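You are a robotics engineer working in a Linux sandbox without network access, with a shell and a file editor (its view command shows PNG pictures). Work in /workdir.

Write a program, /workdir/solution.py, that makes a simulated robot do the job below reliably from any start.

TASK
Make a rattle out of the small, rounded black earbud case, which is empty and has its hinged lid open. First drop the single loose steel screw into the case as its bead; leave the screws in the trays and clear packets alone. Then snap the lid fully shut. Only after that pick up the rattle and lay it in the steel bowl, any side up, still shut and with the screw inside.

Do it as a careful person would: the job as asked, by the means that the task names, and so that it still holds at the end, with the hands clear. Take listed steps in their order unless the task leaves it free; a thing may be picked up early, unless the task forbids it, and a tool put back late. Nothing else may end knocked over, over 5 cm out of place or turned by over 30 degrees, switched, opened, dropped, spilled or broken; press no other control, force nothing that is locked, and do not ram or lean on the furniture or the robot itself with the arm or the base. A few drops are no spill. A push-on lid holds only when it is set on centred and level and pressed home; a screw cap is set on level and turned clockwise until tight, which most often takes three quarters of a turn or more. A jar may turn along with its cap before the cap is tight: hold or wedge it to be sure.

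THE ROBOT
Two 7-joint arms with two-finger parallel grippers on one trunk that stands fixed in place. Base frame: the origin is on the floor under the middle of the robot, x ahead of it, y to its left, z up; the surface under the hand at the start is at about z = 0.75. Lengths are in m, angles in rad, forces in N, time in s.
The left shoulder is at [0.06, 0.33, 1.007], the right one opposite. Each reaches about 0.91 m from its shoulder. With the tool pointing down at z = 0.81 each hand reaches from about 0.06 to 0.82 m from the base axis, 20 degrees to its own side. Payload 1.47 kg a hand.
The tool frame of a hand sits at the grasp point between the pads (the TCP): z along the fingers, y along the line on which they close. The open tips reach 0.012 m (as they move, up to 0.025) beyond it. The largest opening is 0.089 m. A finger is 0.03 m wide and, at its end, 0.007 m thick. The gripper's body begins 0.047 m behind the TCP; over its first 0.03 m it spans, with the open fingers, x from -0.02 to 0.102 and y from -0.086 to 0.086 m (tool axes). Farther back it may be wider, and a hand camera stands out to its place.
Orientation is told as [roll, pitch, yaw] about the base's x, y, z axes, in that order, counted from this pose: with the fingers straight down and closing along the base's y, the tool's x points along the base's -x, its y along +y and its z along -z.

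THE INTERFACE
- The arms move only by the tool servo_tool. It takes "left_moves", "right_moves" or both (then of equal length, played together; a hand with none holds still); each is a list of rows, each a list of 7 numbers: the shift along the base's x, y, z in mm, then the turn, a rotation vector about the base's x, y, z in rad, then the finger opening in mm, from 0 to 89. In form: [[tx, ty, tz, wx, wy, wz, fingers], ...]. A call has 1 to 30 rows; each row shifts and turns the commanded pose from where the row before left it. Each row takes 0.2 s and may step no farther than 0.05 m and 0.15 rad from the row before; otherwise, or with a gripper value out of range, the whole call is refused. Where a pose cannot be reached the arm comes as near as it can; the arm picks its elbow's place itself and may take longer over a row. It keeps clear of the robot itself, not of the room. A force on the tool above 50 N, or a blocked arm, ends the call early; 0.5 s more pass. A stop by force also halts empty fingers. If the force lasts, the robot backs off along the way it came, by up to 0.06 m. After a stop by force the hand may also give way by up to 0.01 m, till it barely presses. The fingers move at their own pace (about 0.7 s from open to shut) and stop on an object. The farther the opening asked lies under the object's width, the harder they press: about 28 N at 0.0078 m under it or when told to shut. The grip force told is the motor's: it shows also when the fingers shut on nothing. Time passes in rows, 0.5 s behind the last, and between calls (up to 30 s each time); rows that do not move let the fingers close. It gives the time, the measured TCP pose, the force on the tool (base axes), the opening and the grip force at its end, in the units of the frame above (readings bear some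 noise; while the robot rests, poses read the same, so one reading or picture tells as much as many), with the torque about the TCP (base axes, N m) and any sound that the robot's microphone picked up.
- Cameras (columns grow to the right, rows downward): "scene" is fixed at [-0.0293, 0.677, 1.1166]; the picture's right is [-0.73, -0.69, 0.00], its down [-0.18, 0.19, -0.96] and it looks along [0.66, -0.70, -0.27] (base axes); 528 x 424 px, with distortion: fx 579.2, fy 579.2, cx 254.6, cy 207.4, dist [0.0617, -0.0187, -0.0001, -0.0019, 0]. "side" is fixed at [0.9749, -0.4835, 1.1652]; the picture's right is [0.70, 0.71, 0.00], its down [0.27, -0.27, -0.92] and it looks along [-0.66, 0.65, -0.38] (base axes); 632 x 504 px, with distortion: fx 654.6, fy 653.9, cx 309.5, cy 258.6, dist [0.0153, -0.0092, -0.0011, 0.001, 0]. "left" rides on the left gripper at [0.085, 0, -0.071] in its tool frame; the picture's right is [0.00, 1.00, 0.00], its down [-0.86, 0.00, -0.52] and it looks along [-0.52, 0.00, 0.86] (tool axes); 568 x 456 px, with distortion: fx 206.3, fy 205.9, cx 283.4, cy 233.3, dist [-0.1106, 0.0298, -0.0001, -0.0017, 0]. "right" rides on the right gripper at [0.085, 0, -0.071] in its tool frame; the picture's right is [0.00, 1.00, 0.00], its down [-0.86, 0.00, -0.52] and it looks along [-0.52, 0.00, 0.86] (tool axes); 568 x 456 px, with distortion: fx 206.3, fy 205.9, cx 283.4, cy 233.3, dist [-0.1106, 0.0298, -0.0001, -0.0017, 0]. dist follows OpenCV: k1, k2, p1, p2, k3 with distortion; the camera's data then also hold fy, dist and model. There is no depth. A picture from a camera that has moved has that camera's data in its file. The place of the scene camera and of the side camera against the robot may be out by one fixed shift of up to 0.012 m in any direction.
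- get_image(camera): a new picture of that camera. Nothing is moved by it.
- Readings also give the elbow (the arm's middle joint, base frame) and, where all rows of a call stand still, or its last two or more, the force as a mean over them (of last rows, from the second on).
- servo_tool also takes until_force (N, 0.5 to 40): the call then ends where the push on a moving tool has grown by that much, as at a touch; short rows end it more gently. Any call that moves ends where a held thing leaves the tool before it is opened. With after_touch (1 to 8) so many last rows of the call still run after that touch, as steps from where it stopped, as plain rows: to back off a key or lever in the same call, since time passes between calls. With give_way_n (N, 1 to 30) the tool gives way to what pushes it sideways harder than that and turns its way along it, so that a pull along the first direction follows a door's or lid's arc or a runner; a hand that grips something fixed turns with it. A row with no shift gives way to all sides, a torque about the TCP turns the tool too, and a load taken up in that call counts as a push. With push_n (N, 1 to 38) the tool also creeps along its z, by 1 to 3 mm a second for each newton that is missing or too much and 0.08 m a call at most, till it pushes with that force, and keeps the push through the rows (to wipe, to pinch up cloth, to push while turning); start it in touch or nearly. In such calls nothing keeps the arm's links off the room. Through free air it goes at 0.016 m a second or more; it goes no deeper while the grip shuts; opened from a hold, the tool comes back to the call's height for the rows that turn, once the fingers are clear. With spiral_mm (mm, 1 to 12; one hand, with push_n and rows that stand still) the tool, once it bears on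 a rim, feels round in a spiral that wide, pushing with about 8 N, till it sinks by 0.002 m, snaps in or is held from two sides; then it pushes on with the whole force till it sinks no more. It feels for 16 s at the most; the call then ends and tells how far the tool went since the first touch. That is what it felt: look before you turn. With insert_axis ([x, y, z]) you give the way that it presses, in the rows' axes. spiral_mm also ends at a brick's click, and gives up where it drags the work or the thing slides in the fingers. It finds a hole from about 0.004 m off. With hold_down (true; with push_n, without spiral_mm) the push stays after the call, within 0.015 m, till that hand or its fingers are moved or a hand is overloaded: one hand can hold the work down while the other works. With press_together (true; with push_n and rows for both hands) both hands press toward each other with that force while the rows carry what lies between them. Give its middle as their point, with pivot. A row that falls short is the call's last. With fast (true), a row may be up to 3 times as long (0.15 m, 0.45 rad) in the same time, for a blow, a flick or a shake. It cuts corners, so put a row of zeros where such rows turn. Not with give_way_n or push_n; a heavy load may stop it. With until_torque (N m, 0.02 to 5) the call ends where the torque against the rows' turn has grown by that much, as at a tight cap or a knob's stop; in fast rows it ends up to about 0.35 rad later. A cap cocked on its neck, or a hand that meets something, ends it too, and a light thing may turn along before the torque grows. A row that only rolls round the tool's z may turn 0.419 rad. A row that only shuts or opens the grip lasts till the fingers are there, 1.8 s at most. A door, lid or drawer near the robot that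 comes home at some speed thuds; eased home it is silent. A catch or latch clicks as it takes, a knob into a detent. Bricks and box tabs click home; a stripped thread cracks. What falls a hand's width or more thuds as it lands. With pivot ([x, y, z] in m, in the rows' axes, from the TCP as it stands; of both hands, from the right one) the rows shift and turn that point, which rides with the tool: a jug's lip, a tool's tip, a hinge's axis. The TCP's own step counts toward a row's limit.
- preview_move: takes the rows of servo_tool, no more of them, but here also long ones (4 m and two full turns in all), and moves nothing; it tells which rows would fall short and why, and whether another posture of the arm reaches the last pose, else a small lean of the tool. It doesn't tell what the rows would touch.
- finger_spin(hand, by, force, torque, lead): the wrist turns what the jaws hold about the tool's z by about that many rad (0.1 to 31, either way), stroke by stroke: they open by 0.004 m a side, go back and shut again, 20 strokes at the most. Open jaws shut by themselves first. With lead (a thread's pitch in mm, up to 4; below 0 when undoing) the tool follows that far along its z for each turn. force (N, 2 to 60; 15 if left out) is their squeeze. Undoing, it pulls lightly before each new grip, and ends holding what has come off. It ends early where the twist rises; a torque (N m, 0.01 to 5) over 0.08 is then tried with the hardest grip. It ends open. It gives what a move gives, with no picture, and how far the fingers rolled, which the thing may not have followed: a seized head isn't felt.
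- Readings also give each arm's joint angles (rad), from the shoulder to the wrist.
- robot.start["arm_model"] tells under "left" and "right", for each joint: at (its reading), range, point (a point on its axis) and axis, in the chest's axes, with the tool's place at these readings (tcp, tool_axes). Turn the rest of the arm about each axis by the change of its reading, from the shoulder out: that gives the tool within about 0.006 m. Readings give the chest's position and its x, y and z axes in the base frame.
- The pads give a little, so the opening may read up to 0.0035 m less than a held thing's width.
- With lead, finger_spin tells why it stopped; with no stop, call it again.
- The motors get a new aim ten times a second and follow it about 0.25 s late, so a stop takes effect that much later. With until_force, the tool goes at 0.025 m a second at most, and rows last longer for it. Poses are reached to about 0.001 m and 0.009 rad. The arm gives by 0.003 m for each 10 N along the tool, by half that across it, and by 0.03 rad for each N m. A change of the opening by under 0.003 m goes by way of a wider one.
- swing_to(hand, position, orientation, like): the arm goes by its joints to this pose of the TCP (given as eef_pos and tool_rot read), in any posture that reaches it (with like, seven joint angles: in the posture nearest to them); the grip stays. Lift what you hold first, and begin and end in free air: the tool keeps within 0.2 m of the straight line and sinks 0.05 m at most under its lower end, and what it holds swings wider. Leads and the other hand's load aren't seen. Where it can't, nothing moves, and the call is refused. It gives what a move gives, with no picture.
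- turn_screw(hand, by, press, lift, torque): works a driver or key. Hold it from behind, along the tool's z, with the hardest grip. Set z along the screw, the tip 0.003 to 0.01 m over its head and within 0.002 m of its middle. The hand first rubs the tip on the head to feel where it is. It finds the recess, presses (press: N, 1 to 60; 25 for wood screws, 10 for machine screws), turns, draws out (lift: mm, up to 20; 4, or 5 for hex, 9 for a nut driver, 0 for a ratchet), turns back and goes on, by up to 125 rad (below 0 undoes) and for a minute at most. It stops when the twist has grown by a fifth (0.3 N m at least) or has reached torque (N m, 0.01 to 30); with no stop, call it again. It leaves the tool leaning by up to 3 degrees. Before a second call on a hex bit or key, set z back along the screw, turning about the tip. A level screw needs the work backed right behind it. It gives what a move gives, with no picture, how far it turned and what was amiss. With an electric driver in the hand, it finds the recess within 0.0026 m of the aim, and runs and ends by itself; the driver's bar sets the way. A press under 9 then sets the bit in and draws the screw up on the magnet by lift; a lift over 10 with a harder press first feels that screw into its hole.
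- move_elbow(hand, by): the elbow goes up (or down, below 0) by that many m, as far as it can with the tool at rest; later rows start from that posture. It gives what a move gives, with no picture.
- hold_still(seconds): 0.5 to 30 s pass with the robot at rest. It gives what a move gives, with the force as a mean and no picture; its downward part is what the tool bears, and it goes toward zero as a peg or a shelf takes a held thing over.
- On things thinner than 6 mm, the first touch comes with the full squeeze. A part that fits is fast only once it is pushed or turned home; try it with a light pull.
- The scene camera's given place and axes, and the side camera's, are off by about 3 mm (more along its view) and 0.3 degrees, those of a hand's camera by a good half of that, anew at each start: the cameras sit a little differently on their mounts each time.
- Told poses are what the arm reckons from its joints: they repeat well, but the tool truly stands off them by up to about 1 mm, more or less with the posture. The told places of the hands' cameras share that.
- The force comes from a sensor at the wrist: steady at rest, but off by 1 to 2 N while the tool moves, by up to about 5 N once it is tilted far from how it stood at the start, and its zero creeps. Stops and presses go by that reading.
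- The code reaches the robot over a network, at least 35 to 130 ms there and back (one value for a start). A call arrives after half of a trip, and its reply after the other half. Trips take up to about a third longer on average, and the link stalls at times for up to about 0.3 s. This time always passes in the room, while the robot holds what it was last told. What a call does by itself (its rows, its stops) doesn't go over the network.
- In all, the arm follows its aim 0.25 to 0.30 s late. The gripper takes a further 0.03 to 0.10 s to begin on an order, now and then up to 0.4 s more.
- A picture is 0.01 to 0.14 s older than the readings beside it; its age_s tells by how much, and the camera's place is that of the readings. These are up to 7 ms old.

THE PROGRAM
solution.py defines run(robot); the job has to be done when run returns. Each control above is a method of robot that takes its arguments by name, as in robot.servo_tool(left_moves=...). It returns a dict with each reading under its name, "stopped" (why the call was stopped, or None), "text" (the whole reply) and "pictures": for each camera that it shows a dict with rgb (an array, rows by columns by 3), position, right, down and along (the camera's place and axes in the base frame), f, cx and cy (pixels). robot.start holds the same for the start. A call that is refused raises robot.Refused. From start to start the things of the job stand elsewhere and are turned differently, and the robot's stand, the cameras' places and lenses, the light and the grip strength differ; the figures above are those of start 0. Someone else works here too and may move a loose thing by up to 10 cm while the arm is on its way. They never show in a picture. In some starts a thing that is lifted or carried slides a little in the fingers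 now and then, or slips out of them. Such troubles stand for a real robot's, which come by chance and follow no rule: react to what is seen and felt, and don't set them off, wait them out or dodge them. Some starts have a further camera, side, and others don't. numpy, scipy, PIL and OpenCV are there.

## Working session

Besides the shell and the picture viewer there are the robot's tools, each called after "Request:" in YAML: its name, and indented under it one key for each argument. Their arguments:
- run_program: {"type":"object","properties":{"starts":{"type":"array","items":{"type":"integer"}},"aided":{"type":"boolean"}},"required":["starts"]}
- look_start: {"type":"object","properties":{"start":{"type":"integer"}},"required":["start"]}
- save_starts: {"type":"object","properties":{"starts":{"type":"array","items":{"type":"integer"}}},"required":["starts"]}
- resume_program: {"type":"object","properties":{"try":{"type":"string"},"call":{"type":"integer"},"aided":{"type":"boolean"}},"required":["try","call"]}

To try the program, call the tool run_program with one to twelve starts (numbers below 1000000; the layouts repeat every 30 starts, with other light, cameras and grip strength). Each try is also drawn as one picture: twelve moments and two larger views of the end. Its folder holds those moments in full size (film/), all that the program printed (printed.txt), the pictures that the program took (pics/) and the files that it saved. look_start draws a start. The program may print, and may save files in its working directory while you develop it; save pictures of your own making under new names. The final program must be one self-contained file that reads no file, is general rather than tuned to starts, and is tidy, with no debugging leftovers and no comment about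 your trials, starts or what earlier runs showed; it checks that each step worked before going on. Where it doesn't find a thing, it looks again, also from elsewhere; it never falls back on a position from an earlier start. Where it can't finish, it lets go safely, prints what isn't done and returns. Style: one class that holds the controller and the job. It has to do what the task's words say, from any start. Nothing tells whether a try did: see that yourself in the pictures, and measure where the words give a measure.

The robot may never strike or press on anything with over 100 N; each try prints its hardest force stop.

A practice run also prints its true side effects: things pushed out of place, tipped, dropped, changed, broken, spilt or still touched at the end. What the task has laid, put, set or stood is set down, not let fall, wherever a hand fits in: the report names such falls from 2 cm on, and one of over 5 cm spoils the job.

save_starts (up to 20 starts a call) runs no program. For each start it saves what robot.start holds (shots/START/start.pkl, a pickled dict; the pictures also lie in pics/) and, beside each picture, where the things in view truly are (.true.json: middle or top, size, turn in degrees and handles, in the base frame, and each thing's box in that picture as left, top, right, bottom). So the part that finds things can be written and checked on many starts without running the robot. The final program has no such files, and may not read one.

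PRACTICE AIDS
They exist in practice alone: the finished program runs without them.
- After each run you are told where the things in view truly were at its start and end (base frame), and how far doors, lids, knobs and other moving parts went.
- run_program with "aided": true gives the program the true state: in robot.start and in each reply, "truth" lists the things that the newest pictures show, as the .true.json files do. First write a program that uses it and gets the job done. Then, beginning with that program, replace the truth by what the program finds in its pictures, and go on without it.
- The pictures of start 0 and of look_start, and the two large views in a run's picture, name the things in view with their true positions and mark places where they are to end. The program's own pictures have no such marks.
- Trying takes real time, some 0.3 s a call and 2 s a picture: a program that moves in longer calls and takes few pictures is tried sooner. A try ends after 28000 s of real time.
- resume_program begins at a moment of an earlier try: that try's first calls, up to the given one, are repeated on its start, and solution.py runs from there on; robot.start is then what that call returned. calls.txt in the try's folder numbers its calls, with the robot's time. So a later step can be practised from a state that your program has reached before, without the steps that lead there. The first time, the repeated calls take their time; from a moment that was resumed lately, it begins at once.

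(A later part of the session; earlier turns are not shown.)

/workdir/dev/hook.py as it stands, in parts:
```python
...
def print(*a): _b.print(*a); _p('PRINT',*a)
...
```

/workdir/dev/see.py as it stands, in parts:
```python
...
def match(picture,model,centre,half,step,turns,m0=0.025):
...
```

```bash
cd /workdir && cut -c1-230 runs/007_start16/log.txt
```

```text
1 3.8 l <module>>prepare_arms [0.3603, 0.4202, 0.9997] [-0.003, -0.002, -2.845] F [-0.1, -0.1, 0.4] gap 0.0889 J [-0.3, -0.6, 0.0, 2.5, -0.0, 1.2, 0.0] 
2 7.7 r <module>>prepare_arms [0.3598, -0.4202, 1.0002] [0.0, -0.002, 2.847] F [0.1, -0.1, -0.1] gap 0.0889 J [-0.3, -0.6, -0.0, 2.5, -0.0, 1.2, 0.0] 
3 10.5 l survey>look>move [0.391, 0.2024, 0.93] [0.0, -0.005, 2.772] F [0.1, -0.1, 0.1] gap 0.0 J [0.1, -0.4, 0.3, 2.5, 0.1, 1.0, -0.1] 
4 PIC survey>look
   GUESS case [] [0.599, -0.117, 0.76]
   GUESS bowl [] [0.621, 0.185, 0.773]
   GUESS screw [] [0.614, -0.022, 0.752]
5 14.9 l survey>look>move [0.5475, 0.1913, 0.9297] [0.004, 0.007, 2.868] F [-0.3, 0.1, 0.1] gap 0.0 J [0.0, 0.2, 0.3, 2.0, -0.0, 1.0, 0.0] 
6 PIC survey>look
   GUESS case [([0.646, 0.027], 0.42)] [0.599, -0.117, 0.76]
   GUESS bowl [([0.621, 0.184], 0.79)] [0.621, 0.185, 0.773]
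   GUESS screw [([0.614, -0.022], 21.41)] [0.614, -0.022, 0.752]
7 17.8 l survey>use>park>move [0.5479, 0.1907, 0.9306] [-0.003, 0.002, 2.868] F [0.0, -0.1, 0.0] gap 0.0 J [0.0, 0.2, 0.3, 2.0, -0.1, 1.0, 0.0] 
8 20.1 l survey>use>park>move [0.3592, 0.4209, 0.9992] [-0.002, -0.005, -2.854] F [0.1, -0.1, -0.1] gap 0.0 J [-0.3, -0.6, -0.0, 2.5, -0.0, 1.2, 0.0] 
9 23.6 r survey>look>move [0.5484, -0.1764, 0.9307] [-0.002, 0.002, -2.838] F [-0.3, 0.1, -0.1] gap 0.0 J [0.0, 0.2, 0.3, 1.9, -0.1, 1.0, 0.0] 
10 PIC survey>look
   GUESS case [([0.6, -0.118], 0.62)] [0.599, -0.117, 0.76]
   GUESS bowl [] [0.621, 0.185, 0.773]
   GUESS screw [([0.613, -0.023], 21.0), ([0.604, -0.067], 3.13)] [0.614, -0.022, 0.752]
11 27.8 r survey>look>move [0.3933, -0.1835, 0.9297] [0.005, -0.004, -2.725] F [-0.1, 0.1, 0.0] gap 0.0 J [0.1, -0.3, 0.3, 2.5, 0.1, 1.0, -0.1] 
12 PIC survey>look
   GUESS case [] [0.599, -0.117, 0.76]
   GUESS bowl [] [0.621, 0.185, 0.773]
   GUESS screw [] [0.614, -0.022, 0.752]
13 31.2 r find>examine>look>move [0.5214, -0.1485, 0.8553] [-0.005, 0.003, -2.766] F [0.4, 0.1, 0.1] gap 0.0 J [0.1, 0.2, 0.3, 2.1, -0.1, 0.8, 0.1] 
14 PIC find>examine>look
   SIGHT case [ 0.5992 -0.1168] 318 score 0.85 True ERR [0.2 0.3] 0
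15 35.5 r examine>calibrate>look>move [0.5883, -0.0336, 0.855] [0.005, 0.0, 1.686] F [-0.7, 0.2, 0.4] gap 0.0 J [0.5, 0.6, 0.0, 1.6, -0.0, 1.0, 2.0] 
16 PIC find>examine>calibrate>look
   SIGHT case [ 0.5992 -0.116 ] 318 score 0.84 True ERR [0.2 1. ] 0
   SIGHT case [ 0.5997 -0.1165] 318 score 0.84 True ERR [0.7 0.5] 0
   ONCASE None [0.614, -0.022, 0.752] {'right': np.complex128(0.00040563890045678986+0.00024315197324086023j)}
17 40.1 r find>examine>look>move [0.5403, -0.0635, 0.8552] [-0.002, 0.002, -2.637] F [-0.4, -0.1, 0.4] gap 0.0 J [0.1, 0.4, 0.4, 1.9, -0.2, 0.9, 0.1] 
18 PIC find_for_trip>find>examine>look
   SIGHT screw [ 0.614  -0.0215] 175 score 13.32  ERR [0.  0.5] 2
19 42.1 r load_screw>pick_screw>move [0.6145, -0.0217, 0.8556] [-0.002, 0.0, 3.054] F [-0.6, 0.1, -0.4] gap 0.02 J [0.3, 0.7, 0.3, 1.4, -0.2, 1.1, 0.7] 
20 43.1 r load_screw>pick_screw>move [0.6132, -0.0211, 0.8144] [-0.003, 0.0, 3.058] F [-0.2, 0.1, -0.2] gap 0.02 J [0.3, 0.7, 0.3, 1.5, -0.2, 1.0, 0.7] 
21 46.8 r load_screw>pick_screw>touch_down>move [0.6139, -0.0218, 0.7751] [0.002, 0.0, 3.056] F [-0.5, -0.3, 0.5] gap 0.02 J [0.3, 0.8, 0.2, 1.5, -0.2, 0.9, 0.7] ['stopped in row 16 (right hand): the force on the tool changed by a
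22 47.6 r load_screw>pick_screw>move [0.6135, -0.0211, 0.7751] [0.002, 0.0, 3.056] F [0.0, -0.1, 0.1] gap 0.02 J [0.3, 0.8, 0.2, 1.5, -0.2, 0.9, 0.7] 
23 48.6 r load_screw>pick_screw>grip [0.6135, -0.0211, 0.7751] [0.002, 0.0, 3.056] F [-0.2, -0.3, 0.1] gap 0.0052 J [0.3, 0.8, 0.2, 1.5, -0.2, 0.9, 0.7] 
24 50.4 r load_screw>pick_screw>rise>move [0.6138, -0.0213, 0.855] [0.002, 0.0, 3.056] F [-0.1, 0.0, -0.5] gap 0.0052 J [0.3, 0.7, 0.3, 1.4, -0.2, 1.1, 0.7] 
25 52.8 r drop_screw>find_in_passing>look>move [0.5415, -0.1796, 0.8553] [-0.003, 0.0, -2.307] F [-0.6, -0.2, 0.1] gap 0.0052 J [-0.1, 0.3, 0.4, 2.1, -0.1, 0.8, -0.4] 
26 PIC load_screw>drop_screw>find_in_passing>look
   SIGHT case [ 0.5995 -0.1165] 318 score 0.85 True ERR [0.5 0.5] 0
27 54.5 r load_screw>drop_screw>move [0.5919, -0.1092, 0.8543] [0.005, -0.003, -2.299] F [-0.7, 0.2, 0.1] gap 0.0052 J [0.1, 0.5, 0.4, 1.7, -0.2, 0.9, -0.3] 
28 55.5 r load_screw>drop_screw>move [0.5924, -0.1091, 0.8108] [-0.003, 0.002, -2.299] F [-0.3, 0.0, -0.1] gap 0.0052 J [0.1, 0.6, 0.4, 1.8, -0.3, 0.8, -0.3] 
29 56.9 r load_screw>drop_screw>move [0.5915, -0.1095, 0.796] [-0.003, 0.002, -2.299] F [-0.2, 0.0, -0.3] gap 0.0052 J [0.1, 0.6, 0.4, 1.8, -0.3, 0.8, -0.3] 
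30 57.9 r load_screw>drop_screw>grip [0.5914, -0.1095, 0.7961] [-0.003, 0.002, -2.299] F [-0.3, 0.0, -0.2] gap 0.0127 J [0.1, 0.6, 0.4, 1.8, -0.3, 0.8, -0.3] 
31 59.3 r load_screw>drop_screw>rise>move [0.5908, -0.1091, 0.8549] [0.006, -0.003, -2.298] F [-0.1, -0.3, -0.4] gap 0.0127 J [0.1, 0.5, 0.4, 1.7, -0.2, 0.9, -0.3] 
32 60.7 r find>examine>look>move [0.521, -0.1491, 0.8555] [-0.003, 0.007, -2.772] F [-0.5, -0.2, 0.1] gap 0.0127 J [0.0, 0.2, 0.3, 2.1, -0.1, 0.8, 0.1] 
33 PIC find>examine>look
   SIGHT case [ 0.5992 -0.1165] 318 score 0.85 True ERR [0.2 0.5] 0
   ONCASE namespace(xy=array([ 0.59202808, -0.10964263]), turn=7.519430909567895, ground=0.767, inside=True) [0.591, -0.111, 0.761] {'right': np.complex128(0.00040563890045678986+0.00024315197324086023j)}
34 63.5 r shut_lid>move [0.6362, -0.0747, 0.8532] [0.003, -0.01, 2.409] F [-0.2, -0.3, -0.3] gap 0.0 J [0.3, 0.7, 0.1, 1.4, -0.1, 1.1, 1.2] 
35 65.6 r shut_lid>move [0.6365, -0.0752, 0.8219] [-0.002, 0.0, 2.41] F [-0.5, 0.1, 0.0] gap 0.0 J [0.3, 0.7, 0.2, 1.5, -0.1, 1.0, 1.2] 
36 68.2 r shut_lid>move [0.6054, -0.1095, 0.8224] [-0.004, 0.0, 2.41] F [-0.5, 0.1, -0.1] gap 0.0 J [0.2, 0.6, 0.2, 1.7, -0.1, 0.9, 1.2] 
37 69.2 r shut_lid>move [0.6005, -0.115, 0.82] [0.002, 0.009, 2.41] F [-0.1, 0.0, -0.3] gap 0.0 J [0.2, 0.5, 0.2, 1.7, -0.1, 0.9, 1.2] 
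38 70.2 r shut_lid>move [0.5978, -0.1173, 0.8118] [-0.001, 0.0, 2.41] F [0.0, 0.0, 0.2] gap 0.0 J [0.2, 0.5, 0.2, 1.8, -0.1, 0.8, 1.2] 
39 71.8 r shut_lid>touch_down>move [0.5978, -0.1183, 0.8027] [0.005, -0.002, 2.41] F [0.0, -0.4, 1.2] gap 0.0 J [0.2, 0.6, 0.2, 1.8, -0.1, 0.8, 1.2] ['heard: click', 'stopped in row 5 (right hand): the force on the tool changed by
40 73.2 r shut_lid>rise>move [0.598, -0.1182, 0.8548] [-0.004, 0.002, 2.411] F [0.1, -0.1, 0.0] gap 0.0 J [0.2, 0.5, 0.2, 1.7, -0.1, 0.9, 1.2] 
41 75.7 r find>examine>look>move [0.5201, -0.1472, 0.8549] [0.004, 0.002, -2.763] F [-0.3, 0.0, 0.1] gap 0.0 J [0.1, 0.2, 0.3, 2.1, -0.1, 0.8, 0.1] 
42 PIC find>examine>look
   SIGHT case [ 0.6017 -0.1162] 322 score 0.91 False ERR [ 0.7 -0.2] 1
43 77.2 r use_hand_at>use>park>move [0.52, -0.1478, 0.8998] [-0.005, -0.003, -2.767] F [-0.5, -0.2, -0.3] gap 0.0 J [0.0, 0.2, 0.3, 2.0, -0.1, 0.9, 0.0] 
44 79.8 r use_hand_at>use>park>move [0.3599, -0.4199, 1.0001] [-0.002, -0.002, 2.855] F [-0.3, 0.0, -0.1] gap 0.0 J [-0.3, -0.6, 0.0, 2.5, 0.0, 1.2, -0.0] 
45 83.0 l find>examine>look>move [0.539, 0.2062, 0.8547] [-0.003, 0.004, 2.888] F [0.1, -0.3, 0.1] gap 0.0 J [0.0, 0.2, 0.2, 2.1, -0.1, 0.8, 0.1] 
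46 PIC carry_rattle>find>examine>look
   SIGHT bowl None [0.621 0.184] [0.557, 0.241, 0.773]
47 84.8 l carry_rattle>find>look>move [0.5388, 0.2053, 0.9097] [0.002, -0.003, 2.889] F [-0.1, 0.0, 0.1] gap 0.0 J [0.0, 0.2, 0.2, 2.0, -0.0, 1.0, 0.0] 
48 PIC carry_rattle>find>look
   GUESS bowl [([0.557, 0.239], 0.67)] [0.557, 0.241, 0.773]
49 86.2 l find>examine>look>move [0.4728, 0.2537, 0.8548] [0.002, 0.002, 2.956] F [-0.1, 0.1, 0.0] gap 0.0 J [-0.0, 0.0, 0.2, 2.4, 0.0, 0.7, -0.0] 
50 PIC carry_rattle>find>examine>look
   SIGHT bowl [0.557 0.24 ] 0 score 0.60  ERR [-0. -1.] 74
51 89.9 l examine>calibrate>look>move [0.5634, 0.1551, 0.8549] [-0.002, 0.0, -1.492] F [0.7, -0.1, 0.1] gap 0.0 J [0.2, 0.3, 0.1, 1.9, -0.0, 0.9, 2.0] 
52 PIC find>examine>calibrate>look
   SIGHT bowl [0.557 0.241] 0 score 0.62  ERR [-0.  0.] 74
   SIGHT bowl [0.556 0.24 ] 0 score 0.62  ERR [-1. -1.] 74
53 94.2 l find>examine>look>move [0.536, -0.0628, 0.8544] [-0.002, -0.003, 2.452] F [0.2, 0.1, 0.0] gap 0.0 J [0.3, 0.7, 0.5, 1.5, -0.4, 1.1, 0.2] 
54 PIC find_for_trip>find>examine>look
   SIGHT case [ 0.601  -0.1162] 322 score 0.90 False ERR [-0.  -0.2] 1
55 96.2 l carry_rattle>pick_case>move [0.5996, -0.1154, 0.8551] [0.007, 0.002, 2.478] F [-0.1, 0.2, 0.1] gap 0.066 J [0.5, 1.0, 0.5, 0.9, -0.4, 1.3, 0.2] 
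56 97.2 l carry_rattle>pick_case>move [0.5995, -0.115, 0.8157] [-0.005, 0.0, 2.48] F [0.1, 0.1, 0.6] gap 0.066 J [0.5, 1.1, 0.4, 0.9, -0.4, 1.2, 0.2] 
57 99.4 l carry_rattle>pick_case>move [0.5995, -0.1147, 0.7776] [0.003, -0.004, 2.48] F [0.3, -0.3, 0.4] gap 0.066 J [0.5, 1.1, 0.4, 0.9, -0.4, 1.2, 0.2] 
58 101.2 l carry_rattle>pick_case>grip [0.5997, -0.1145, 0.7777] [0.003, -0.004, 2.48] F [0.3, 0.0, 0.4] gap 0.0424 J [0.5, 1.1, 0.4, 0.9, -0.4, 1.2, 0.2] 
59 103.0 l carry_rattle>pick_case>rise>move [0.5991, -0.1149, 0.8557] [-0.005, 0.0, 2.48] F [0.1, 0.0, -0.6] gap 0.0424 J [0.5, 1.0, 0.4, 0.9, -0.4, 1.3, 0.2] 
60 107.4 l lay_in_bowl>find_in_passing>look>move [0.5663, 0.1548, 0.8553] [0.005, 0.003, -1.445] F [-0.1, -0.1, -0.4] gap 0.0421 J [0.3, 0.3, 0.1, 1.9, -0.0, 0.9, 2.1] 
61 PIC carry_rattle>lay_in_bowl>find_in_passing>look
   SIGHT bowl [0.556 0.241] 0 score 0.64  ERR [-1.  0.] 74
62 108.7 l carry_rattle>lay_in_bowl>move [0.5564, 0.2408, 0.8545] [-0.005, 0.0, -1.448] F [0.2, -0.3, -0.4] gap 0.0421 J [0.2, 0.3, 0.0, 2.1, -0.0, 0.8, 1.9] 
63 109.5 l carry_rattle>lay_in_bowl>move [0.5557, 0.2414, 0.837] [0.007, 0.004, -1.449] F [-0.1, -0.1, -0.3] gap 0.0421 J [0.2, 0.3, 0.0, 2.1, -0.0, 0.8, 1.9] 
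64 114.0 l carry_rattle>lay_in_bowl>touch_down>move [0.5565, 0.2411, 0.7834] [-0.002, 0.0, -1.449] F [0.6, 0.0, 0.1] gap 0.0421 J [0.2, 0.4, 0.0, 2.1, -0.0, 0.6, 1.9] ['stopped in row 20 (left hand): the force on the tool changed 
65 115.0 l carry_rattle>lay_in_bowl>let_go>grip [0.5565, 0.2411, 0.7833] [-0.002, 0.0, -1.449] F [0.0, -0.1, 0.0] gap 0.0504 J [0.2, 0.4, 0.0, 2.1, -0.0, 0.6, 1.9] 
66 116.6 l lay_in_bowl>let_go>rise>move [0.5563, 0.2411, 0.8546] [-0.002, 0.0, -1.449] F [0.2, 0.0, -0.2] gap 0.0504 J [0.2, 0.3, 0.0, 2.1, -0.0, 0.8, 1.9] 
67 120.2 l find>examine>look>move [0.4724, 0.2564, 0.855] [0.0, 0.0, 2.963] F [0.0, 0.1, 0.0] gap 0.0504 J [0.0, 0.0, 0.1, 2.4, 0.0, 0.7, -0.0] 
68 PIC find>examine>look
   SIGHT case [0.5552 0.2451] 97 score 0.82 False ERR [-1.8  2.1] 0
69 121.7 l clear_hands>park>move [0.4721, 0.2563, 0.8997] [0.0, 0.0, 2.967] F [0.5, -0.1, -0.3] gap 0.0504 J [0.0, -0.1, 0.1, 2.3, 0.0, 0.9, -0.0] 
70 123.7 l clear_hands>park>move [0.3604, 0.4204, 0.9999] [0.0, -0.002, -2.855] F [-0.1, -0.1, 0.0] gap 0.0504 J [-0.2, -0.6, -0.1, 2.5, -0.0, 1.2, 0.0] 
PRINT The rattle lies shut in the bowl.
```

View /workdir/runs/007_start16/film.png

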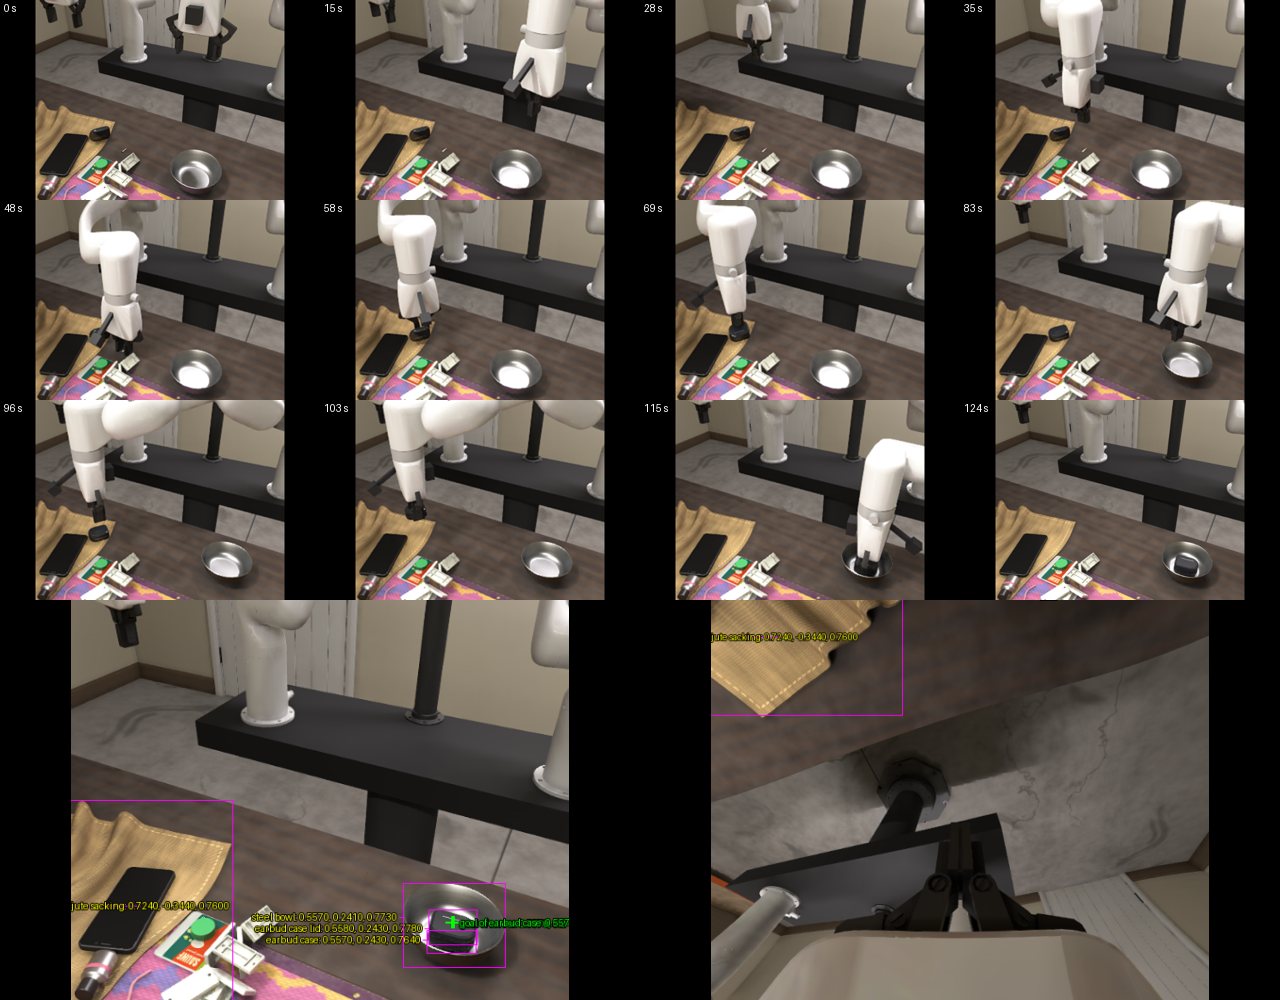

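```bash
cd /workdir && cat > dev/summ.py <<'E'
import sys,glob,re,os
for d in sorted(glob.glob('/workdir/runs/'+sys.argv[1]),key=lambda s:(s.split('_')[0],int(s.split('start')[-1].split('_')[0]))):
    if not os.path.exists(d+'/log.txt'): continue
    L=open(d+'/log.txt').read().split('\n')
    sc={'case':[],'screw':[],'bowl':[]}; err=[]; notes=[]
    for l in L:
        m=re.match(r'\s+SIGHT (\w+) .*score ([\d.]+)',l)
        if m: sc[m[1]].append(float(m[2]))
        m=re.search(r'ERR \[\s*(\S+)\s+(\S+?)\s*\]',l)
        if m: err.append(max(abs(float(m[1])),abs(float(m[2]))))
        m=re.match(r'\s+SIGHT (\w+) None',l)
        if m: notes.append('no-'+m[1])
        if l.startswith('PRINT'): notes.append(l[6:40])
        if 'left the tool' in l: notes.append('SLIP@'+l.split()[0]+' '+l.split()[3])
        elif 'reach' in l.split("[")[-1] or 'blocked' in l: notes.append('SHORT@'+l.split()[0])
    print(os.path.basename(d),'calls',max(int(l.split()[0]) for l in L if l[:1].isdigit()),' '.join('%s %.2f'%(k,min(v)) for k,v in sc.items() if v),'err %.1f'%max(err or [0]),'click' if any('click' in l for l in L) else 'NOCLICK',notes)
E
python dev/summ.py '007*'
```

```text
007_start16 calls 70 case 0.82 screw 13.32 bowl 0.60 err 2.1 click ['no-bowl', 'The rattle lies shut in the bowl.']
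```

Request:
run_program:
  starts: [14,15,17,18,19,20,27,28,29,13]
  aided: true

```text
start 14: the program ran to its end; ended at 115 s after 66 calls; force stops 0; side effects: none; picture: runs/008_start14/film.png
truly, at the start (base frame, m): screw middle [0.37, -0.014, 0.752], turned -167.0 degrees; earbud case middle [0.499, -0.067, 0.76], turned -42.0 degrees; earbud case lid middle [0.52, -0.044, 0.789], turned to 100.0 degrees (shut 0.0, open 100.0); steel bowl middle [0.484, 0.393, 0.773], turned -145.0 degrees; blanking plate middle [0.554, 0.074, 0.768], turned 180.0 degrees; blanking plate middle [0.618, 0.085, 0.782], turned -97.0 degrees; blanking plate middle [0.603, 0.077, 0.766], turned 37.0 degrees; blanking plate middle [0.606, 0.05, 0.765], turned -180.0 degrees; blanking plate middle [0.642, 0.089, 0.764], turned -97.0 degrees; green bottle cap middle [0.591, 0.012, 0.762], turned -90.0 degrees; fennel sachet middle [0.605, 0.011, 0.754], its own corners [[0.564, 0.046, 0.754], [0.564, -0.024, 0.754], [0.645, -0.024, 0.754], [0.645, 0.046, 0.754]], 100% lying open; jute sacking middle [0.624, -0.294, 0.76], its own corners [[0.422, -0.065, 0.753], [0.519, -0.596, 0.752], [0.849, -0.536, 0.754], [0.746, -0.027, 0.754]], 70% lying open; black phone middle [0.599, -0.099, 0.759], turned -71.0 degrees; blanking plate middle [0.676, 0.061, 0.774], turned 152.0 degrees; socket insert middle [0.671, 0.072, 0.76], turned 7.0 degrees; piano switch rocker middle [0.729, 0.273, 0.771], turned to 0.0 degrees (shut 0.0, open 10.0)
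truly, at the end (base frame, m): screw middle [0.48, 0.388, 0.765], turned 8.0 degrees; earbud case middle [0.484, 0.395, 0.764], turned 92.0 degrees; earbud case lid middle [0.485, 0.395, 0.778], turned to -0.0 degrees (shut 0.0, open 100.0); steel bowl middle [0.484, 0.393, 0.773], turned -145.0 degrees; clear wrapper middle [0.634, 0.475, 0.754], its own corners [[0.663, 0.418, 0.752], [0.68, 0.517, 0.752], [0.61, 0.533, 0.755], [0.585, 0.436, 0.752]], 98% lying open; jute sacking middle [0.624, -0.294, 0.76], its own corners [[0.421, -0.063, 0.753], [0.519, -0.596, 0.752], [0.849, -0.536, 0.754], [0.746, -0.027, 0.754]], 70% lying open; green card scrap middle [0.61, 0.584, 0.753], its own corners [[0.581, 0.6, 0.753], [0.616, 0.551, 0.753], [0.639, 0.568, 0.752], [0.604, 0.616, 0.754]], 100% lying open
truly, parts that move: earbud case lid turns from 0 (shut) to 100 (open) degrees: 100 at the start, -0 to 100 on the way, -0 at the end; piano switch rocker turns from 0 (shut) to 10 (open) degrees: 0 at the start, 0 to 0 on the way, 0 at the end; piano switch rocker turns from 0 (shut) to 10 (open) degrees: 0 at the start, 0 to 0 on the way, 0 at the end; piano switch rocker turns from 0 (shut) to 10 (open) degrees: 0 at the start, 0 to 0 on the way, 0 at the end
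The rattle lies shut in the bowl.

start 15: the program ran to its end; ended at 114 s after 62 calls; force stops 0; side effects: none; picture: runs/008_start15/film.png
truly, at the start (base frame, m): screw middle [0.381, 0.053, 0.752], turned 46.0 degrees; earbud case middle [0.549, -0.166, 0.76], turned -42.0 degrees; earbud case lid middle [0.57, -0.144, 0.789], turned to 100.0 degrees (shut 0.0, open 100.0); steel bowl middle [0.547, 0.154, 0.773], turned -38.0 degrees; jute sacking middle [0.674, -0.394, 0.76], its own corners [[0.472, -0.165, 0.753], [0.569, -0.696, 0.752], [0.899, -0.636, 0.754], [0.796, -0.126, 0.754]], 70% lying open; black phone middle [0.649, -0.199, 0.759], turned -71.0 degrees; green bottle cap middle [0.641, -0.088, 0.762], turned -90.0 degrees; small oil bottle middle [0.753, -0.153, 0.765], turned 111.0 degrees; fennel sachet middle [0.655, -0.089, 0.754], its own corners [[0.614, -0.054, 0.754], [0.614, -0.124, 0.754], [0.695, -0.124, 0.754], [0.695, -0.054, 0.754]], 100% lying open; blanking plate middle [0.656, -0.05, 0.765], turned -180.0 degrees; blanking plate middle [0.604, -0.026, 0.768], turned 180.0 degrees; pink string middle [0.772, -0.109, 0.754]; blanking plate middle [0.653, -0.023, 0.766], turned 37.0 degrees; blanking plate middle [0.668, -0.015, 0.782], turned -97.0 degrees; blanking plate middle [0.726, -0.039, 0.774], turned 152.0 degrees; blanking plate middle [0.692, -0.011, 0.764], turned -96.0 degrees
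truly, at the end (base frame, m): screw middle [0.549, 0.147, 0.765], turned 178.0 degrees; earbud case middle [0.546, 0.156, 0.764], turned 90.0 degrees; earbud case lid middle [0.547, 0.156, 0.778], turned to 0.0 degrees (shut 0.0, open 100.0); steel bowl middle [0.547, 0.154, 0.773], turned -38.0 degrees; green card scrap middle [0.66, 0.484, 0.753], its own corners [[0.631, 0.5, 0.753], [0.666, 0.452, 0.753], [0.689, 0.468, 0.752], [0.654, 0.516, 0.754]], 100% lying open; jute sacking middle [0.674, -0.394, 0.76], its own corners [[0.471, -0.163, 0.753], [0.569, -0.696, 0.752], [0.899, -0.636, 0.754], [0.796, -0.126, 0.754]], 70% lying open; clear wrapper middle [0.684, 0.375, 0.754], its own corners [[0.713, 0.318, 0.752], [0.73, 0.417, 0.752], [0.66, 0.433, 0.755], [0.635, 0.337, 0.752]], 98% lying open; black phone middle [0.65, -0.2, 0.759], turned -70.0 degrees
truly, parts that move: earbud case lid turns from 0 (shut) to 100 (open) degrees: 100 at the start, -0 to 100 on the way, 0 at the end; piano switch rocker turns from 0 (shut) to 10 (open) degrees: 0 at the start, 0 to 0 on the way, 0 at the end
The rattle lies shut in the bowl.

start 17: the program ran to its end; ended at 116 s after 66 calls; force stops 0; side effects: none; picture: runs/008_start17/film.png
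truly, at the start (base frame, m): screw middle [0.383, 0.22, 0.752], turned 52.0 degrees; earbud case middle [0.549, -0.067, 0.76], turned -42.0 degrees; earbud case lid middle [0.57, -0.044, 0.789], turned to 100.0 degrees (shut 0.0, open 100.0); steel bowl middle [0.472, 0.304, 0.773], turned 95.0 degrees; black phone middle [0.649, -0.099, 0.759], turned -71.0 degrees; jute sacking middle [0.674, -0.294, 0.76], its own corners [[0.472, -0.065, 0.753], [0.569, -0.596, 0.752], [0.899, -0.536, 0.754], [0.796, -0.027, 0.754]], 70% lying open; blanking plate middle [0.604, 0.074, 0.768], turned 180.0 degrees; green bottle cap middle [0.641, 0.012, 0.762], turned -90.0 degrees; blanking plate middle [0.668, 0.085, 0.782], turned -97.0 degrees; blanking plate middle [0.653, 0.077, 0.766], turned 37.0 degrees; fennel sachet middle [0.655, 0.011, 0.754], its own corners [[0.614, 0.046, 0.754], [0.614, -0.024, 0.754], [0.695, -0.024, 0.754], [0.695, 0.046, 0.754]], 100% lying open; blanking plate middle [0.656, 0.05, 0.765], turned -180.0 degrees; blanking plate middle [0.692, 0.089, 0.764], turned -97.0 degrees
truly, at the end (base frame, m): screw middle [0.476, 0.297, 0.765], turned -163.0 degrees; earbud case middle [0.471, 0.308, 0.764], turned 102.0 degrees; earbud case lid middle [0.472, 0.309, 0.778], turned to -0.0 degrees (shut 0.0, open 100.0); steel bowl middle [0.472, 0.304, 0.773], turned 95.0 degrees; clear wrapper middle [0.684, 0.475, 0.754], its own corners [[0.713, 0.418, 0.752], [0.73, 0.517, 0.752], [0.66, 0.533, 0.755], [0.635, 0.436, 0.752]], 98% lying open; jute sacking middle [0.674, -0.294, 0.76], its own corners [[0.471, -0.063, 0.753], [0.569, -0.596, 0.752], [0.899, -0.536, 0.754], [0.796, -0.027, 0.754]], 70% lying open; green card scrap middle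 [0.66, 0.584, 0.753], its own corners [[0.631, 0.6, 0.753], [0.666, 0.551, 0.753], [0.689, 0.568, 0.752], [0.654, 0.616, 0.754]], 100% lying open
truly, parts that move: earbud case lid turns from 0 (shut) to 100 (open) degrees: 100 at the start, -0 to 100 on the way, -0 at the end; piano switch rocker turns from 0 (shut) to 10 (open) degrees: 0 at the start, 0 to 0 on the way, 0 at the end
The rattle lies shut in the bowl.

start 18: the program ran to its end; ended at 141 s after 88 calls; force stops 1, the hardest at 50 N; side effects: none; picture: runs/008_start18/film.png
truly, at the start (base frame, m): screw middle [0.41, -0.134, 0.752], turned 30.0 degrees; earbud case middle [0.549, -0.117, 0.76], turned -42.0 degrees; earbud case lid middle [0.57, -0.094, 0.789], turned to 100.0 degrees (shut 0.0, open 100.0); steel bowl middle [0.553, 0.237, 0.773], turned -158.0 degrees; blanking plate middle [0.604, 0.024, 0.768], turned 180.0 degrees; blanking plate middle [0.668, 0.035, 0.782], turned -97.0 degrees; blanking plate middle [0.653, 0.027, 0.766], turned 37.0 degrees; blanking plate middle [0.656, 0.0, 0.765], turned -180.0 degrees; jute sacking middle [0.674, -0.344, 0.76], its own corners [[0.472, -0.115, 0.753], [0.569, -0.646, 0.752], [0.899, -0.586, 0.754], [0.796, -0.077, 0.754]], 70% lying open; green bottle cap middle [0.641, -0.038, 0.762], turned -90.0 degrees; blanking plate middle [0.692, 0.039, 0.764], turned -97.0 degrees; black phone middle [0.649, -0.149, 0.759], turned -71.0 degrees; fennel sachet middle [0.655, -0.039, 0.754], its own corners [[0.614, -0.004, 0.754], [0.614, -0.074, 0.754], [0.695, -0.074, 0.754], [0.695, -0.004, 0.754]], 100% lying open; blanking plate middle [0.726, 0.011, 0.774], turned 152.0 degrees; socket insert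 middle [0.721, 0.022, 0.76], turned 7.0 degrees; piano switch rocker middle [0.779, 0.223, 0.771], turned to 0.0 degrees (shut 0.0, open 10.0)
truly, at the end (base frame, m): screw middle [0.555, 0.227, 0.765], turned 169.0 degrees; earbud case middle [0.552, 0.238, 0.764], turned 90.0 degrees; earbud case lid middle [0.553, 0.238, 0.778], turned to -0.0 degrees (shut 0.0, open 100.0); steel bowl middle [0.553, 0.237, 0.773], turned -158.0 degrees; jute sacking middle [0.673, -0.344, 0.76], its own corners [[0.471, -0.112, 0.753], [0.569, -0.646, 0.752], [0.899, -0.586, 0.754], [0.796, -0.077, 0.754]], 70% lying open; clear wrapper middle [0.684, 0.425, 0.754], its own corners [[0.713, 0.368, 0.752], [0.73, 0.467, 0.752], [0.66, 0.483, 0.755], [0.635, 0.386, 0.752]], 98% lying open
truly, parts that move: earbud case lid turns from 0 (shut) to 100 (open) degrees: 100 at the start, -0 to 100 on the way, -0 at the end; piano switch rocker turns from 0 (shut) to 10 (open) degrees: 0 at the start, 0 to 0 on the way, 0 at the end
The screw was not gripped.
The screw was not gripped.
The rattle lies shut in the bowl.

start 19: the program ran to its end; ended at 126 s after 66 calls; force stops 0; side effects: none; picture: runs/008_start19/film.png
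truly, at the start (base frame, m): screw middle [0.416, 0.08, 0.752], turned -42.0 degrees; earbud case middle [0.549, -0.067, 0.76], turned -42.0 degrees; earbud case lid middle [0.57, -0.044, 0.789], turned to 100.0 degrees (shut 0.0, open 100.0); steel bowl middle [0.479, 0.245, 0.773], turned 158.0 degrees; jute sacking middle [0.674, -0.294, 0.76], its own corners [[0.472, -0.065, 0.753], [0.569, -0.596, 0.752], [0.899, -0.536, 0.754], [0.796, -0.027, 0.754]], 70% lying open; black phone middle [0.649, -0.099, 0.759], turned -71.0 degrees; blanking plate middle [0.604, 0.074, 0.768], turned 180.0 degrees; blanking plate middle [0.668, 0.085, 0.782], turned -97.0 degrees; blanking plate middle [0.653, 0.077, 0.766], turned 37.0 degrees; small oil bottle middle [0.753, -0.054, 0.765], turned 111.0 degrees; blanking plate middle [0.656, 0.05, 0.765], turned -180.0 degrees; blanking plate middle [0.692, 0.089, 0.764], turned -97.0 degrees; green bottle cap middle [0.641, 0.012, 0.762], turned -90.0 degrees; oil bottle cap middle [0.774, -0.045, 0.766], turned 111.0 degrees; fennel sachet middle [0.655, 0.011, 0.754], its own corners [[0.614, 0.046, 0.754], [0.614, -0.024, 0.754], [0.695, -0.024, 0.754], [0.695, 0.046, 0.754]], 100% lying open; piano switch rocker middle [0.779, 0.273, 0.771], turned to 0.0 degrees (shut 0.0, open 10.0)
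truly, at the end (base frame, m): screw middle [0.48, 0.239, 0.765], turned -159.0 degrees; earbud case middle [0.479, 0.246, 0.764], turned 97.0 degrees; earbud case lid middle [0.48, 0.246, 0.778], turned to -0.0 degrees (shut 0.0, open 100.0); steel bowl middle [0.479, 0.245, 0.773], turned 158.0 degrees; jute sacking middle [0.673, -0.294, 0.76], its own corners [[0.47, -0.062, 0.753], [0.569, -0.596, 0.752], [0.899, -0.536, 0.754], [0.796, -0.027, 0.754]], 70% lying open
truly, parts that move: earbud case lid turns from 0 (shut) to 100 (open) degrees: 100 at the start, -0 to 100 on the way, -0 at the end; piano switch rocker turns from 0 (shut) to 10 (open) degrees: 0 at the start, 0 to 0 on the way, 0 at the end
The rattle lies shut in the bowl.

start 20: the program ran to its end; ended at 129 s after 68 calls; force stops 0; side effects: none; picture: runs/008_start20/film.png
truly, at the start (base frame, m): screw middle [0.574, 0.039, 0.752], turned 132.0 degrees; earbud case middle [0.599, -0.117, 0.76], turned -42.0 degrees; earbud case lid middle [0.62, -0.094, 0.789], turned to 100.0 degrees (shut 0.0, open 100.0); steel bowl middle [0.495, 0.221, 0.773], turned 4.0 degrees; jute sacking middle [0.724, -0.344, 0.76], its own corners [[0.522, -0.115, 0.753], [0.619, -0.646, 0.752], [0.949, -0.586, 0.754], [0.846, -0.077, 0.754]], 70% lying open; black phone middle [0.699, -0.149, 0.759], turned -71.0 degrees; green bottle cap middle [0.691, -0.038, 0.762], turned -90.0 degrees; fennel sachet middle [0.705, -0.039, 0.754], its own corners [[0.664, -0.004, 0.754], [0.664, -0.074, 0.754], [0.745, -0.074, 0.754], [0.745, -0.004, 0.754]], 100% lying open; small oil bottle middle [0.803, -0.104, 0.765], turned 111.0 degrees; blanking plate middle [0.654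, 0.024, 0.768], turned 180.0 degrees; blanking plate middle [0.706, 0.0, 0.765], turned -180.0 degrees; blanking plate middle [0.718, 0.035, 0.782], turned -97.0 degrees; blanking plate middle [0.703, 0.027, 0.766], turned 37.0 degrees; pink string middle [0.822, -0.059, 0.754]; blanking plate middle [0.776, 0.011, 0.774], turned 152.0 degrees; blanking plate middle [0.742, 0.039, 0.764], turned -97.0 degrees
truly, at the end (base frame, m): screw middle [0.494, 0.211, 0.765], turned -20.0 degrees; earbud case middle [0.497, 0.222, 0.764], turned 94.0 degrees; earbud case lid middle [0.498, 0.222, 0.778], turned to -0.0 degrees (shut 0.0, open 100.0); steel bowl middle [0.495, 0.221, 0.773], turned 4.0 degrees; jute sacking middle [0.723, -0.344, 0.76], its own corners [[0.52, -0.113, 0.753], [0.619, -0.646, 0.752], [0.949, -0.586, 0.754], [0.846, -0.077, 0.754]], 70% lying open; green card scrap middle [0.71, 0.534, 0.753], its own corners [[0.681, 0.55, 0.753], [0.716, 0.501, 0.753], [0.739, 0.518, 0.752], [0.704, 0.566, 0.754]], 100% lying open; clear wrapper middle [0.734, 0.425, 0.754], its own corners [[0.763, 0.368, 0.752], [0.78, 0.467, 0.752], [0.71, 0.483, 0.755], [0.685, 0.386, 0.752]], 98% lying open
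truly, parts that move: earbud case lid turns from 0 (shut) to 100 (open) degrees: 100 at the start, -0 to 100 on the way, -0 at the end; piano switch rocker turns from 0 (shut) to 10 (open) degrees: 0 at the start, 0 to 0 on the way, 0 at the end
The rattle lies shut in the bowl.

start 27: the program ran to its end; ended at 108 s after 62 calls; force stops 0; side effects: none; picture: runs/008_start27/film.png
truly, at the start (base frame, m): screw middle [0.587, 0.026, 0.752], turned 3.0 degrees; earbud case middle [0.549, -0.067, 0.76], turned -42.0 degrees; earbud case lid middle [0.57, -0.044, 0.789], turned to 100.0 degrees (shut 0.0, open 100.0); steel bowl middle [0.449, 0.124, 0.773], turned 129.0 degrees; blanking plate middle [0.604, 0.074, 0.768], turned 180.0 degrees; blanking plate middle [0.668, 0.085, 0.782], turned -97.0 degrees; blanking plate middle [0.653, 0.077, 0.766], turned 37.0 degrees; blanking plate middle [0.656, 0.05, 0.765], turned -180.0 degrees; green bottle cap middle [0.641, 0.012, 0.762], turned -90.0 degrees; fennel sachet middle [0.655, 0.011, 0.754], its own corners [[0.614, 0.046, 0.754], [0.614, -0.024, 0.754], [0.695, -0.024, 0.754], [0.695, 0.046, 0.754]], 100% lying open; blanking plate middle [0.692, 0.089, 0.764], turned -97.0 degrees; blanking plate middle [0.726, 0.061, 0.774], turned 152.0 degrees; black phone middle [0.649, -0.099, 0.759], turned -71.0 degrees; socket insert middle [0.721, 0.072, 0.76], turned 7.0 degrees; jute sacking middle [0.674, -0.294, 0.76], its own corners [[0.472, -0.065, 0.753], [0.569, -0.596, 0.752], [0.899, -0.536, 0.754], [0.796, -0.027, 0.754]], 70% lying open; small oil bottle middle [0.753, -0.054, 0.765], turned 111.0 degrees
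truly, at the end (base frame, m): screw middle [0.455, 0.122, 0.765], turned -151.0 degrees; earbud case middle [0.449, 0.126, 0.764], turned 118.0 degrees; earbud case lid middle [0.45, 0.127, 0.778], turned to -0.0 degrees (shut 0.0, open 100.0); steel bowl middle [0.449, 0.124, 0.773], turned 129.0 degrees; clear wrapper middle [0.684, 0.475, 0.754], its own corners [[0.713, 0.418, 0.752], [0.73, 0.517, 0.752], [0.66, 0.533, 0.755], [0.635, 0.436, 0.752]], 98% lying open; jute sacking middle [0.673, -0.294, 0.76], its own corners [[0.47, -0.062, 0.753], [0.569, -0.596, 0.752], [0.899, -0.536, 0.754], [0.796, -0.027, 0.754]], 70% lying open; green card scrap middle [0.66, 0.584, 0.753], its own corners [[0.631, 0.6, 0.753], [0.666, 0.551, 0.753], [0.689, 0.568, 0.752], [0.654, 0.616, 0.754]], 100% lying open
truly, parts that move: earbud case lid turns from 0 (shut) to 100 (open) degrees: 100 at the start, -0 to 100 on the way, -0 at the end; piano switch rocker turns from 0 (shut) to 10 (open) degrees: 0 at the start, 0 to 0 on the way, 0 at the end
The rattle lies shut in the bowl.

start 28: the program ran to its end; ended at 122 s after 68 calls; force stops 0; side effects: none; picture: runs/008_start28/film.png
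truly, at the start (base frame, m): screw middle [0.522, 0.189, 0.752], turned 36.0 degrees; earbud case middle [0.499, -0.117, 0.76], turned -42.0 degrees; earbud case lid middle [0.52, -0.094, 0.789], turned to 100.0 degrees (shut 0.0, open 100.0); steel bowl middle [0.506, 0.3, 0.773], turned -99.0 degrees; black phone middle [0.599, -0.149, 0.759], turned -71.0 degrees; green bottle cap middle [0.591, -0.038, 0.762], turned -90.0 degrees; blanking plate middle [0.554, 0.024, 0.768], turned 180.0 degrees; fennel sachet middle [0.605, -0.039, 0.754], its own corners [[0.564, -0.004, 0.754], [0.564, -0.074, 0.754], [0.645, -0.074, 0.754], [0.645, -0.004, 0.754]], 100% lying open; blanking plate middle [0.618, 0.035, 0.782], turned -97.0 degrees; blanking plate middle [0.606, 0.0, 0.765], turned -180.0 degrees; blanking plate middle [0.603, 0.027, 0.766], turned 37.0 degrees; jute sacking middle [0.624, -0.344, 0.76], its own corners [[0.422, -0.115, 0.753], [0.519, -0.646, 0.752], [0.849, -0.586, 0.754], [0.746, -0.077, 0.754]], 70% lying open; blanking plate middle [0.642, 0.039, 0.764], turned -97.0 degrees; small oil bottle middle [0.703, -0.104, 0.765], turned 111.0 degrees; blanking plate middle [0.676, 0.011, 0.774], turned 152.0 degrees; oil bottle cap middle [0.724, -0.095, 0.766], turned 111.0 degrees
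truly, at the end (base frame, m): earbud case middle [0.507, 0.301, 0.764], turned 88.0 degrees; earbud case lid middle [0.508, 0.301, 0.778], turned to -0.0 degrees (shut 0.0, open 100.0); steel bowl middle [0.506, 0.3, 0.773], turned -99.0 degrees; jute sacking middle [0.624, -0.344, 0.76], its own corners [[0.421, -0.113, 0.753], [0.519, -0.646, 0.752], [0.849, -0.586, 0.754], [0.746, -0.077, 0.754]], 70% lying open; clear wrapper middle [0.634, 0.425, 0.754], its own corners [[0.663, 0.368, 0.752], [0.68, 0.467, 0.752], [0.61, 0.483, 0.755], [0.585, 0.386, 0.752]], 98% lying open; black phone middle [0.6, -0.15, 0.759], turned -70.0 degrees
truly, parts that move: earbud case lid turns from 0 (shut) to 100 (open) degrees: 100 at the start, -0 to 100 on the way, -0 at the end; piano switch rocker turns from 0 (shut) to 10 (open) degrees: 0 at the start, 0 to 0 on the way, 0 at the end
The rattle lies shut in the bowl.

start 29: the program ran to its end; ended at 107 s after 62 calls; force stops 0; side effects: none; picture: runs/008_start29/film.png
truly, at the start (base frame, m): screw middle [0.467, 0.059, 0.752], turned -114.0 degrees; earbud case middle [0.499, -0.167, 0.76], turned -42.0 degrees; earbud case lid middle [0.52, -0.144, 0.789], turned to 100.0 degrees (shut 0.0, open 100.0); steel bowl middle [0.498, 0.156, 0.773], turned 17.0 degrees; jute sacking middle [0.624, -0.394, 0.76], its own corners [[0.422, -0.165, 0.753], [0.518, -0.696, 0.752], [0.849, -0.636, 0.754], [0.746, -0.127, 0.754]], 70% lying open; black phone middle [0.599, -0.199, 0.759], turned -71.0 degrees; blanking plate middle [0.554, -0.026, 0.768], turned 180.0 degrees; blanking plate middle [0.618, -0.015, 0.782], turned -97.0 degrees; blanking plate middle [0.603, -0.023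, 0.766], turned 37.0 degrees; blanking plate middle [0.606, -0.05, 0.765], turned -180.0 degrees; green bottle cap middle [0.591, -0.088, 0.762], turned -90.0 degrees; blanking plate middle [0.642, -0.011, 0.764], turned -97.0 degrees; fennel sachet middle [0.605, -0.089, 0.754], its own corners [[0.564, -0.054, 0.754], [0.564, -0.124, 0.754], [0.645, -0.124, 0.754], [0.645, -0.054, 0.754]], 100% lying open; small oil bottle middle [0.703, -0.154, 0.765], turned 111.0 degrees; blanking plate middle [0.676, -0.039, 0.774], turned 152.0 degrees
truly, at the end (base frame, m): screw middle [0.495, 0.147, 0.765], turned -15.0 degrees; earbud case middle [0.498, 0.159, 0.764], turned 91.0 degrees; earbud case lid middle [0.499, 0.159, 0.778], turned to 0.0 degrees (shut 0.0, open 100.0); steel bowl middle [0.498, 0.156, 0.773], turned 17.0 degrees; green card scrap middle [0.61, 0.484, 0.753], its own corners [[0.581, 0.5, 0.753], [0.616, 0.451, 0.753], [0.639, 0.468, 0.752], [0.604, 0.516, 0.754]], 100% lying open; jute sacking middle [0.623, -0.394, 0.76], its own corners [[0.421, -0.163, 0.753], [0.519, -0.696, 0.752], [0.849, -0.636, 0.754], [0.746, -0.127, 0.754]], 70% lying open; clear wrapper middle [0.634, 0.375, 0.754], its own corners [[0.663, 0.318, 0.752], [0.68, 0.417, 0.752], [0.61, 0.433, 0.755], [0.585, 0.336, 0.752]], 98% lying open; black phone middle [0.601, -0.2, 0.759], turned -70.0 degrees; clear wrapper middle [0.698, 0.561, 0.755], its own corners [[0.652, 0.536, 0.752], [0.726, 0.518, 0.764], [0.745, 0.582, 0.752], [0.667, 0.605, 0.754]], 95% lying open
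truly, parts that move: earbud case lid turns from 0 (shut) to 100 (open) degrees: 100 at the start, -0 to 100 on the way, 0 at the end; piano switch rocker turns from 0 (shut) to 10 (open) degrees: 0 at the start, 0 to 0 on the way, 0 at the end
The rattle lies shut in the bowl.

start 13: the program ran to its end; ended at 110 s after 62 calls; force stops 0; side effects: none; picture: runs/008_start13/film.png
truly, at the start (base frame, m): screw middle [0.331, -0.21, 0.752], turned 168.0 degrees; earbud case middle [0.499, -0.166, 0.76], turned -42.0 degrees; earbud case lid middle [0.52, -0.144, 0.789], turned to 100.0 degrees (shut 0.0, open 100.0); steel bowl middle [0.402, 0.052, 0.773], turned 106.0 degrees; jute sacking middle [0.624, -0.394, 0.76], its own corners [[0.422, -0.165, 0.753], [0.519, -0.696, 0.752], [0.849, -0.636, 0.754], [0.746, -0.126, 0.754]], 70% lying open; black phone middle [0.599, -0.199, 0.759], turned -71.0 degrees; blanking plate middle [0.554, -0.026, 0.768], turned 180.0 degrees; blanking plate middle [0.618, -0.015, 0.782], turned -97.0 degrees; blanking plate middle [0.603, -0.023, 0.766], turned 37.0 degrees; blanking plate middle [0.606, -0.05, 0.765], turned -180.0 degrees; small oil bottle middle [0.703, -0.153, 0.765], turned 111.0 degrees; green bottle cap middle [0.591, -0.088, 0.762], turned -90.0 degrees; blanking plate middle [0.642, -0.011, 0.764], turned -96.0 degrees; fennel sachet middle [0.605, -0.089, 0.754], its own corners [[0.564, -0.054, 0.754], [0.564, -0.124, 0.754], [0.645, -0.124, 0.754], [0.645, -0.054, 0.754]], 100% lying open; oil bottle cap middle [0.724, -0.145, 0.766], turned 111.0 degrees; blanking plate middle [0.676, -0.039, 0.774], turned 152.0 degrees
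truly, at the end (base frame, m): screw middle [0.402, 0.043, 0.765], turned 13.0 degrees; earbud case middle [0.402, 0.053, 0.764], turned 114.0 degrees; earbud case lid middle [0.403, 0.053, 0.778], turned to -0.0 degrees (shut 0.0, open 100.0); steel bowl middle [0.402, 0.052, 0.773], turned 106.0 degrees; jute sacking middle [0.624, -0.394, 0.76], its own corners [[0.421, -0.163, 0.753], [0.519, -0.696, 0.752], [0.849, -0.636, 0.754], [0.746, -0.126, 0.754]], 70% lying open; green card scrap middle [0.61, 0.484, 0.753], its own corners [[0.581, 0.5, 0.753], [0.616, 0.452, 0.753], [0.639, 0.468, 0.752], [0.604, 0.516, 0.754]], 100% lying open; clear wrapper middle [0.634, 0.375, 0.754], its own corners [[0.663, 0.318, 0.752], [0.68, 0.417, 0.752], [0.61, 0.433, 0.755], [0.585, 0.337, 0.752]], 98% lying open; black phone middle [0.601, -0.2, 0.759], turned -70.0 degrees; clear wrapper middle [0.698, 0.561, 0.755], its own corners [[0.652, 0.536, 0.752], [0.726, 0.518, 0.764], [0.745, 0.582, 0.752], [0.667, 0.605, 0.754]], 95% lying open
truly, parts that move: earbud case lid turns from 0 (shut) to 100 (open) degrees: 100 at the start, -0 to 100 on the way, -0 at the end; piano switch rocker turns from 0 (shut) to 10 (open) degrees: 0 at the start, 0 to 0 on the way, 0 at the end
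The rattle lies shut in the bowl.
```

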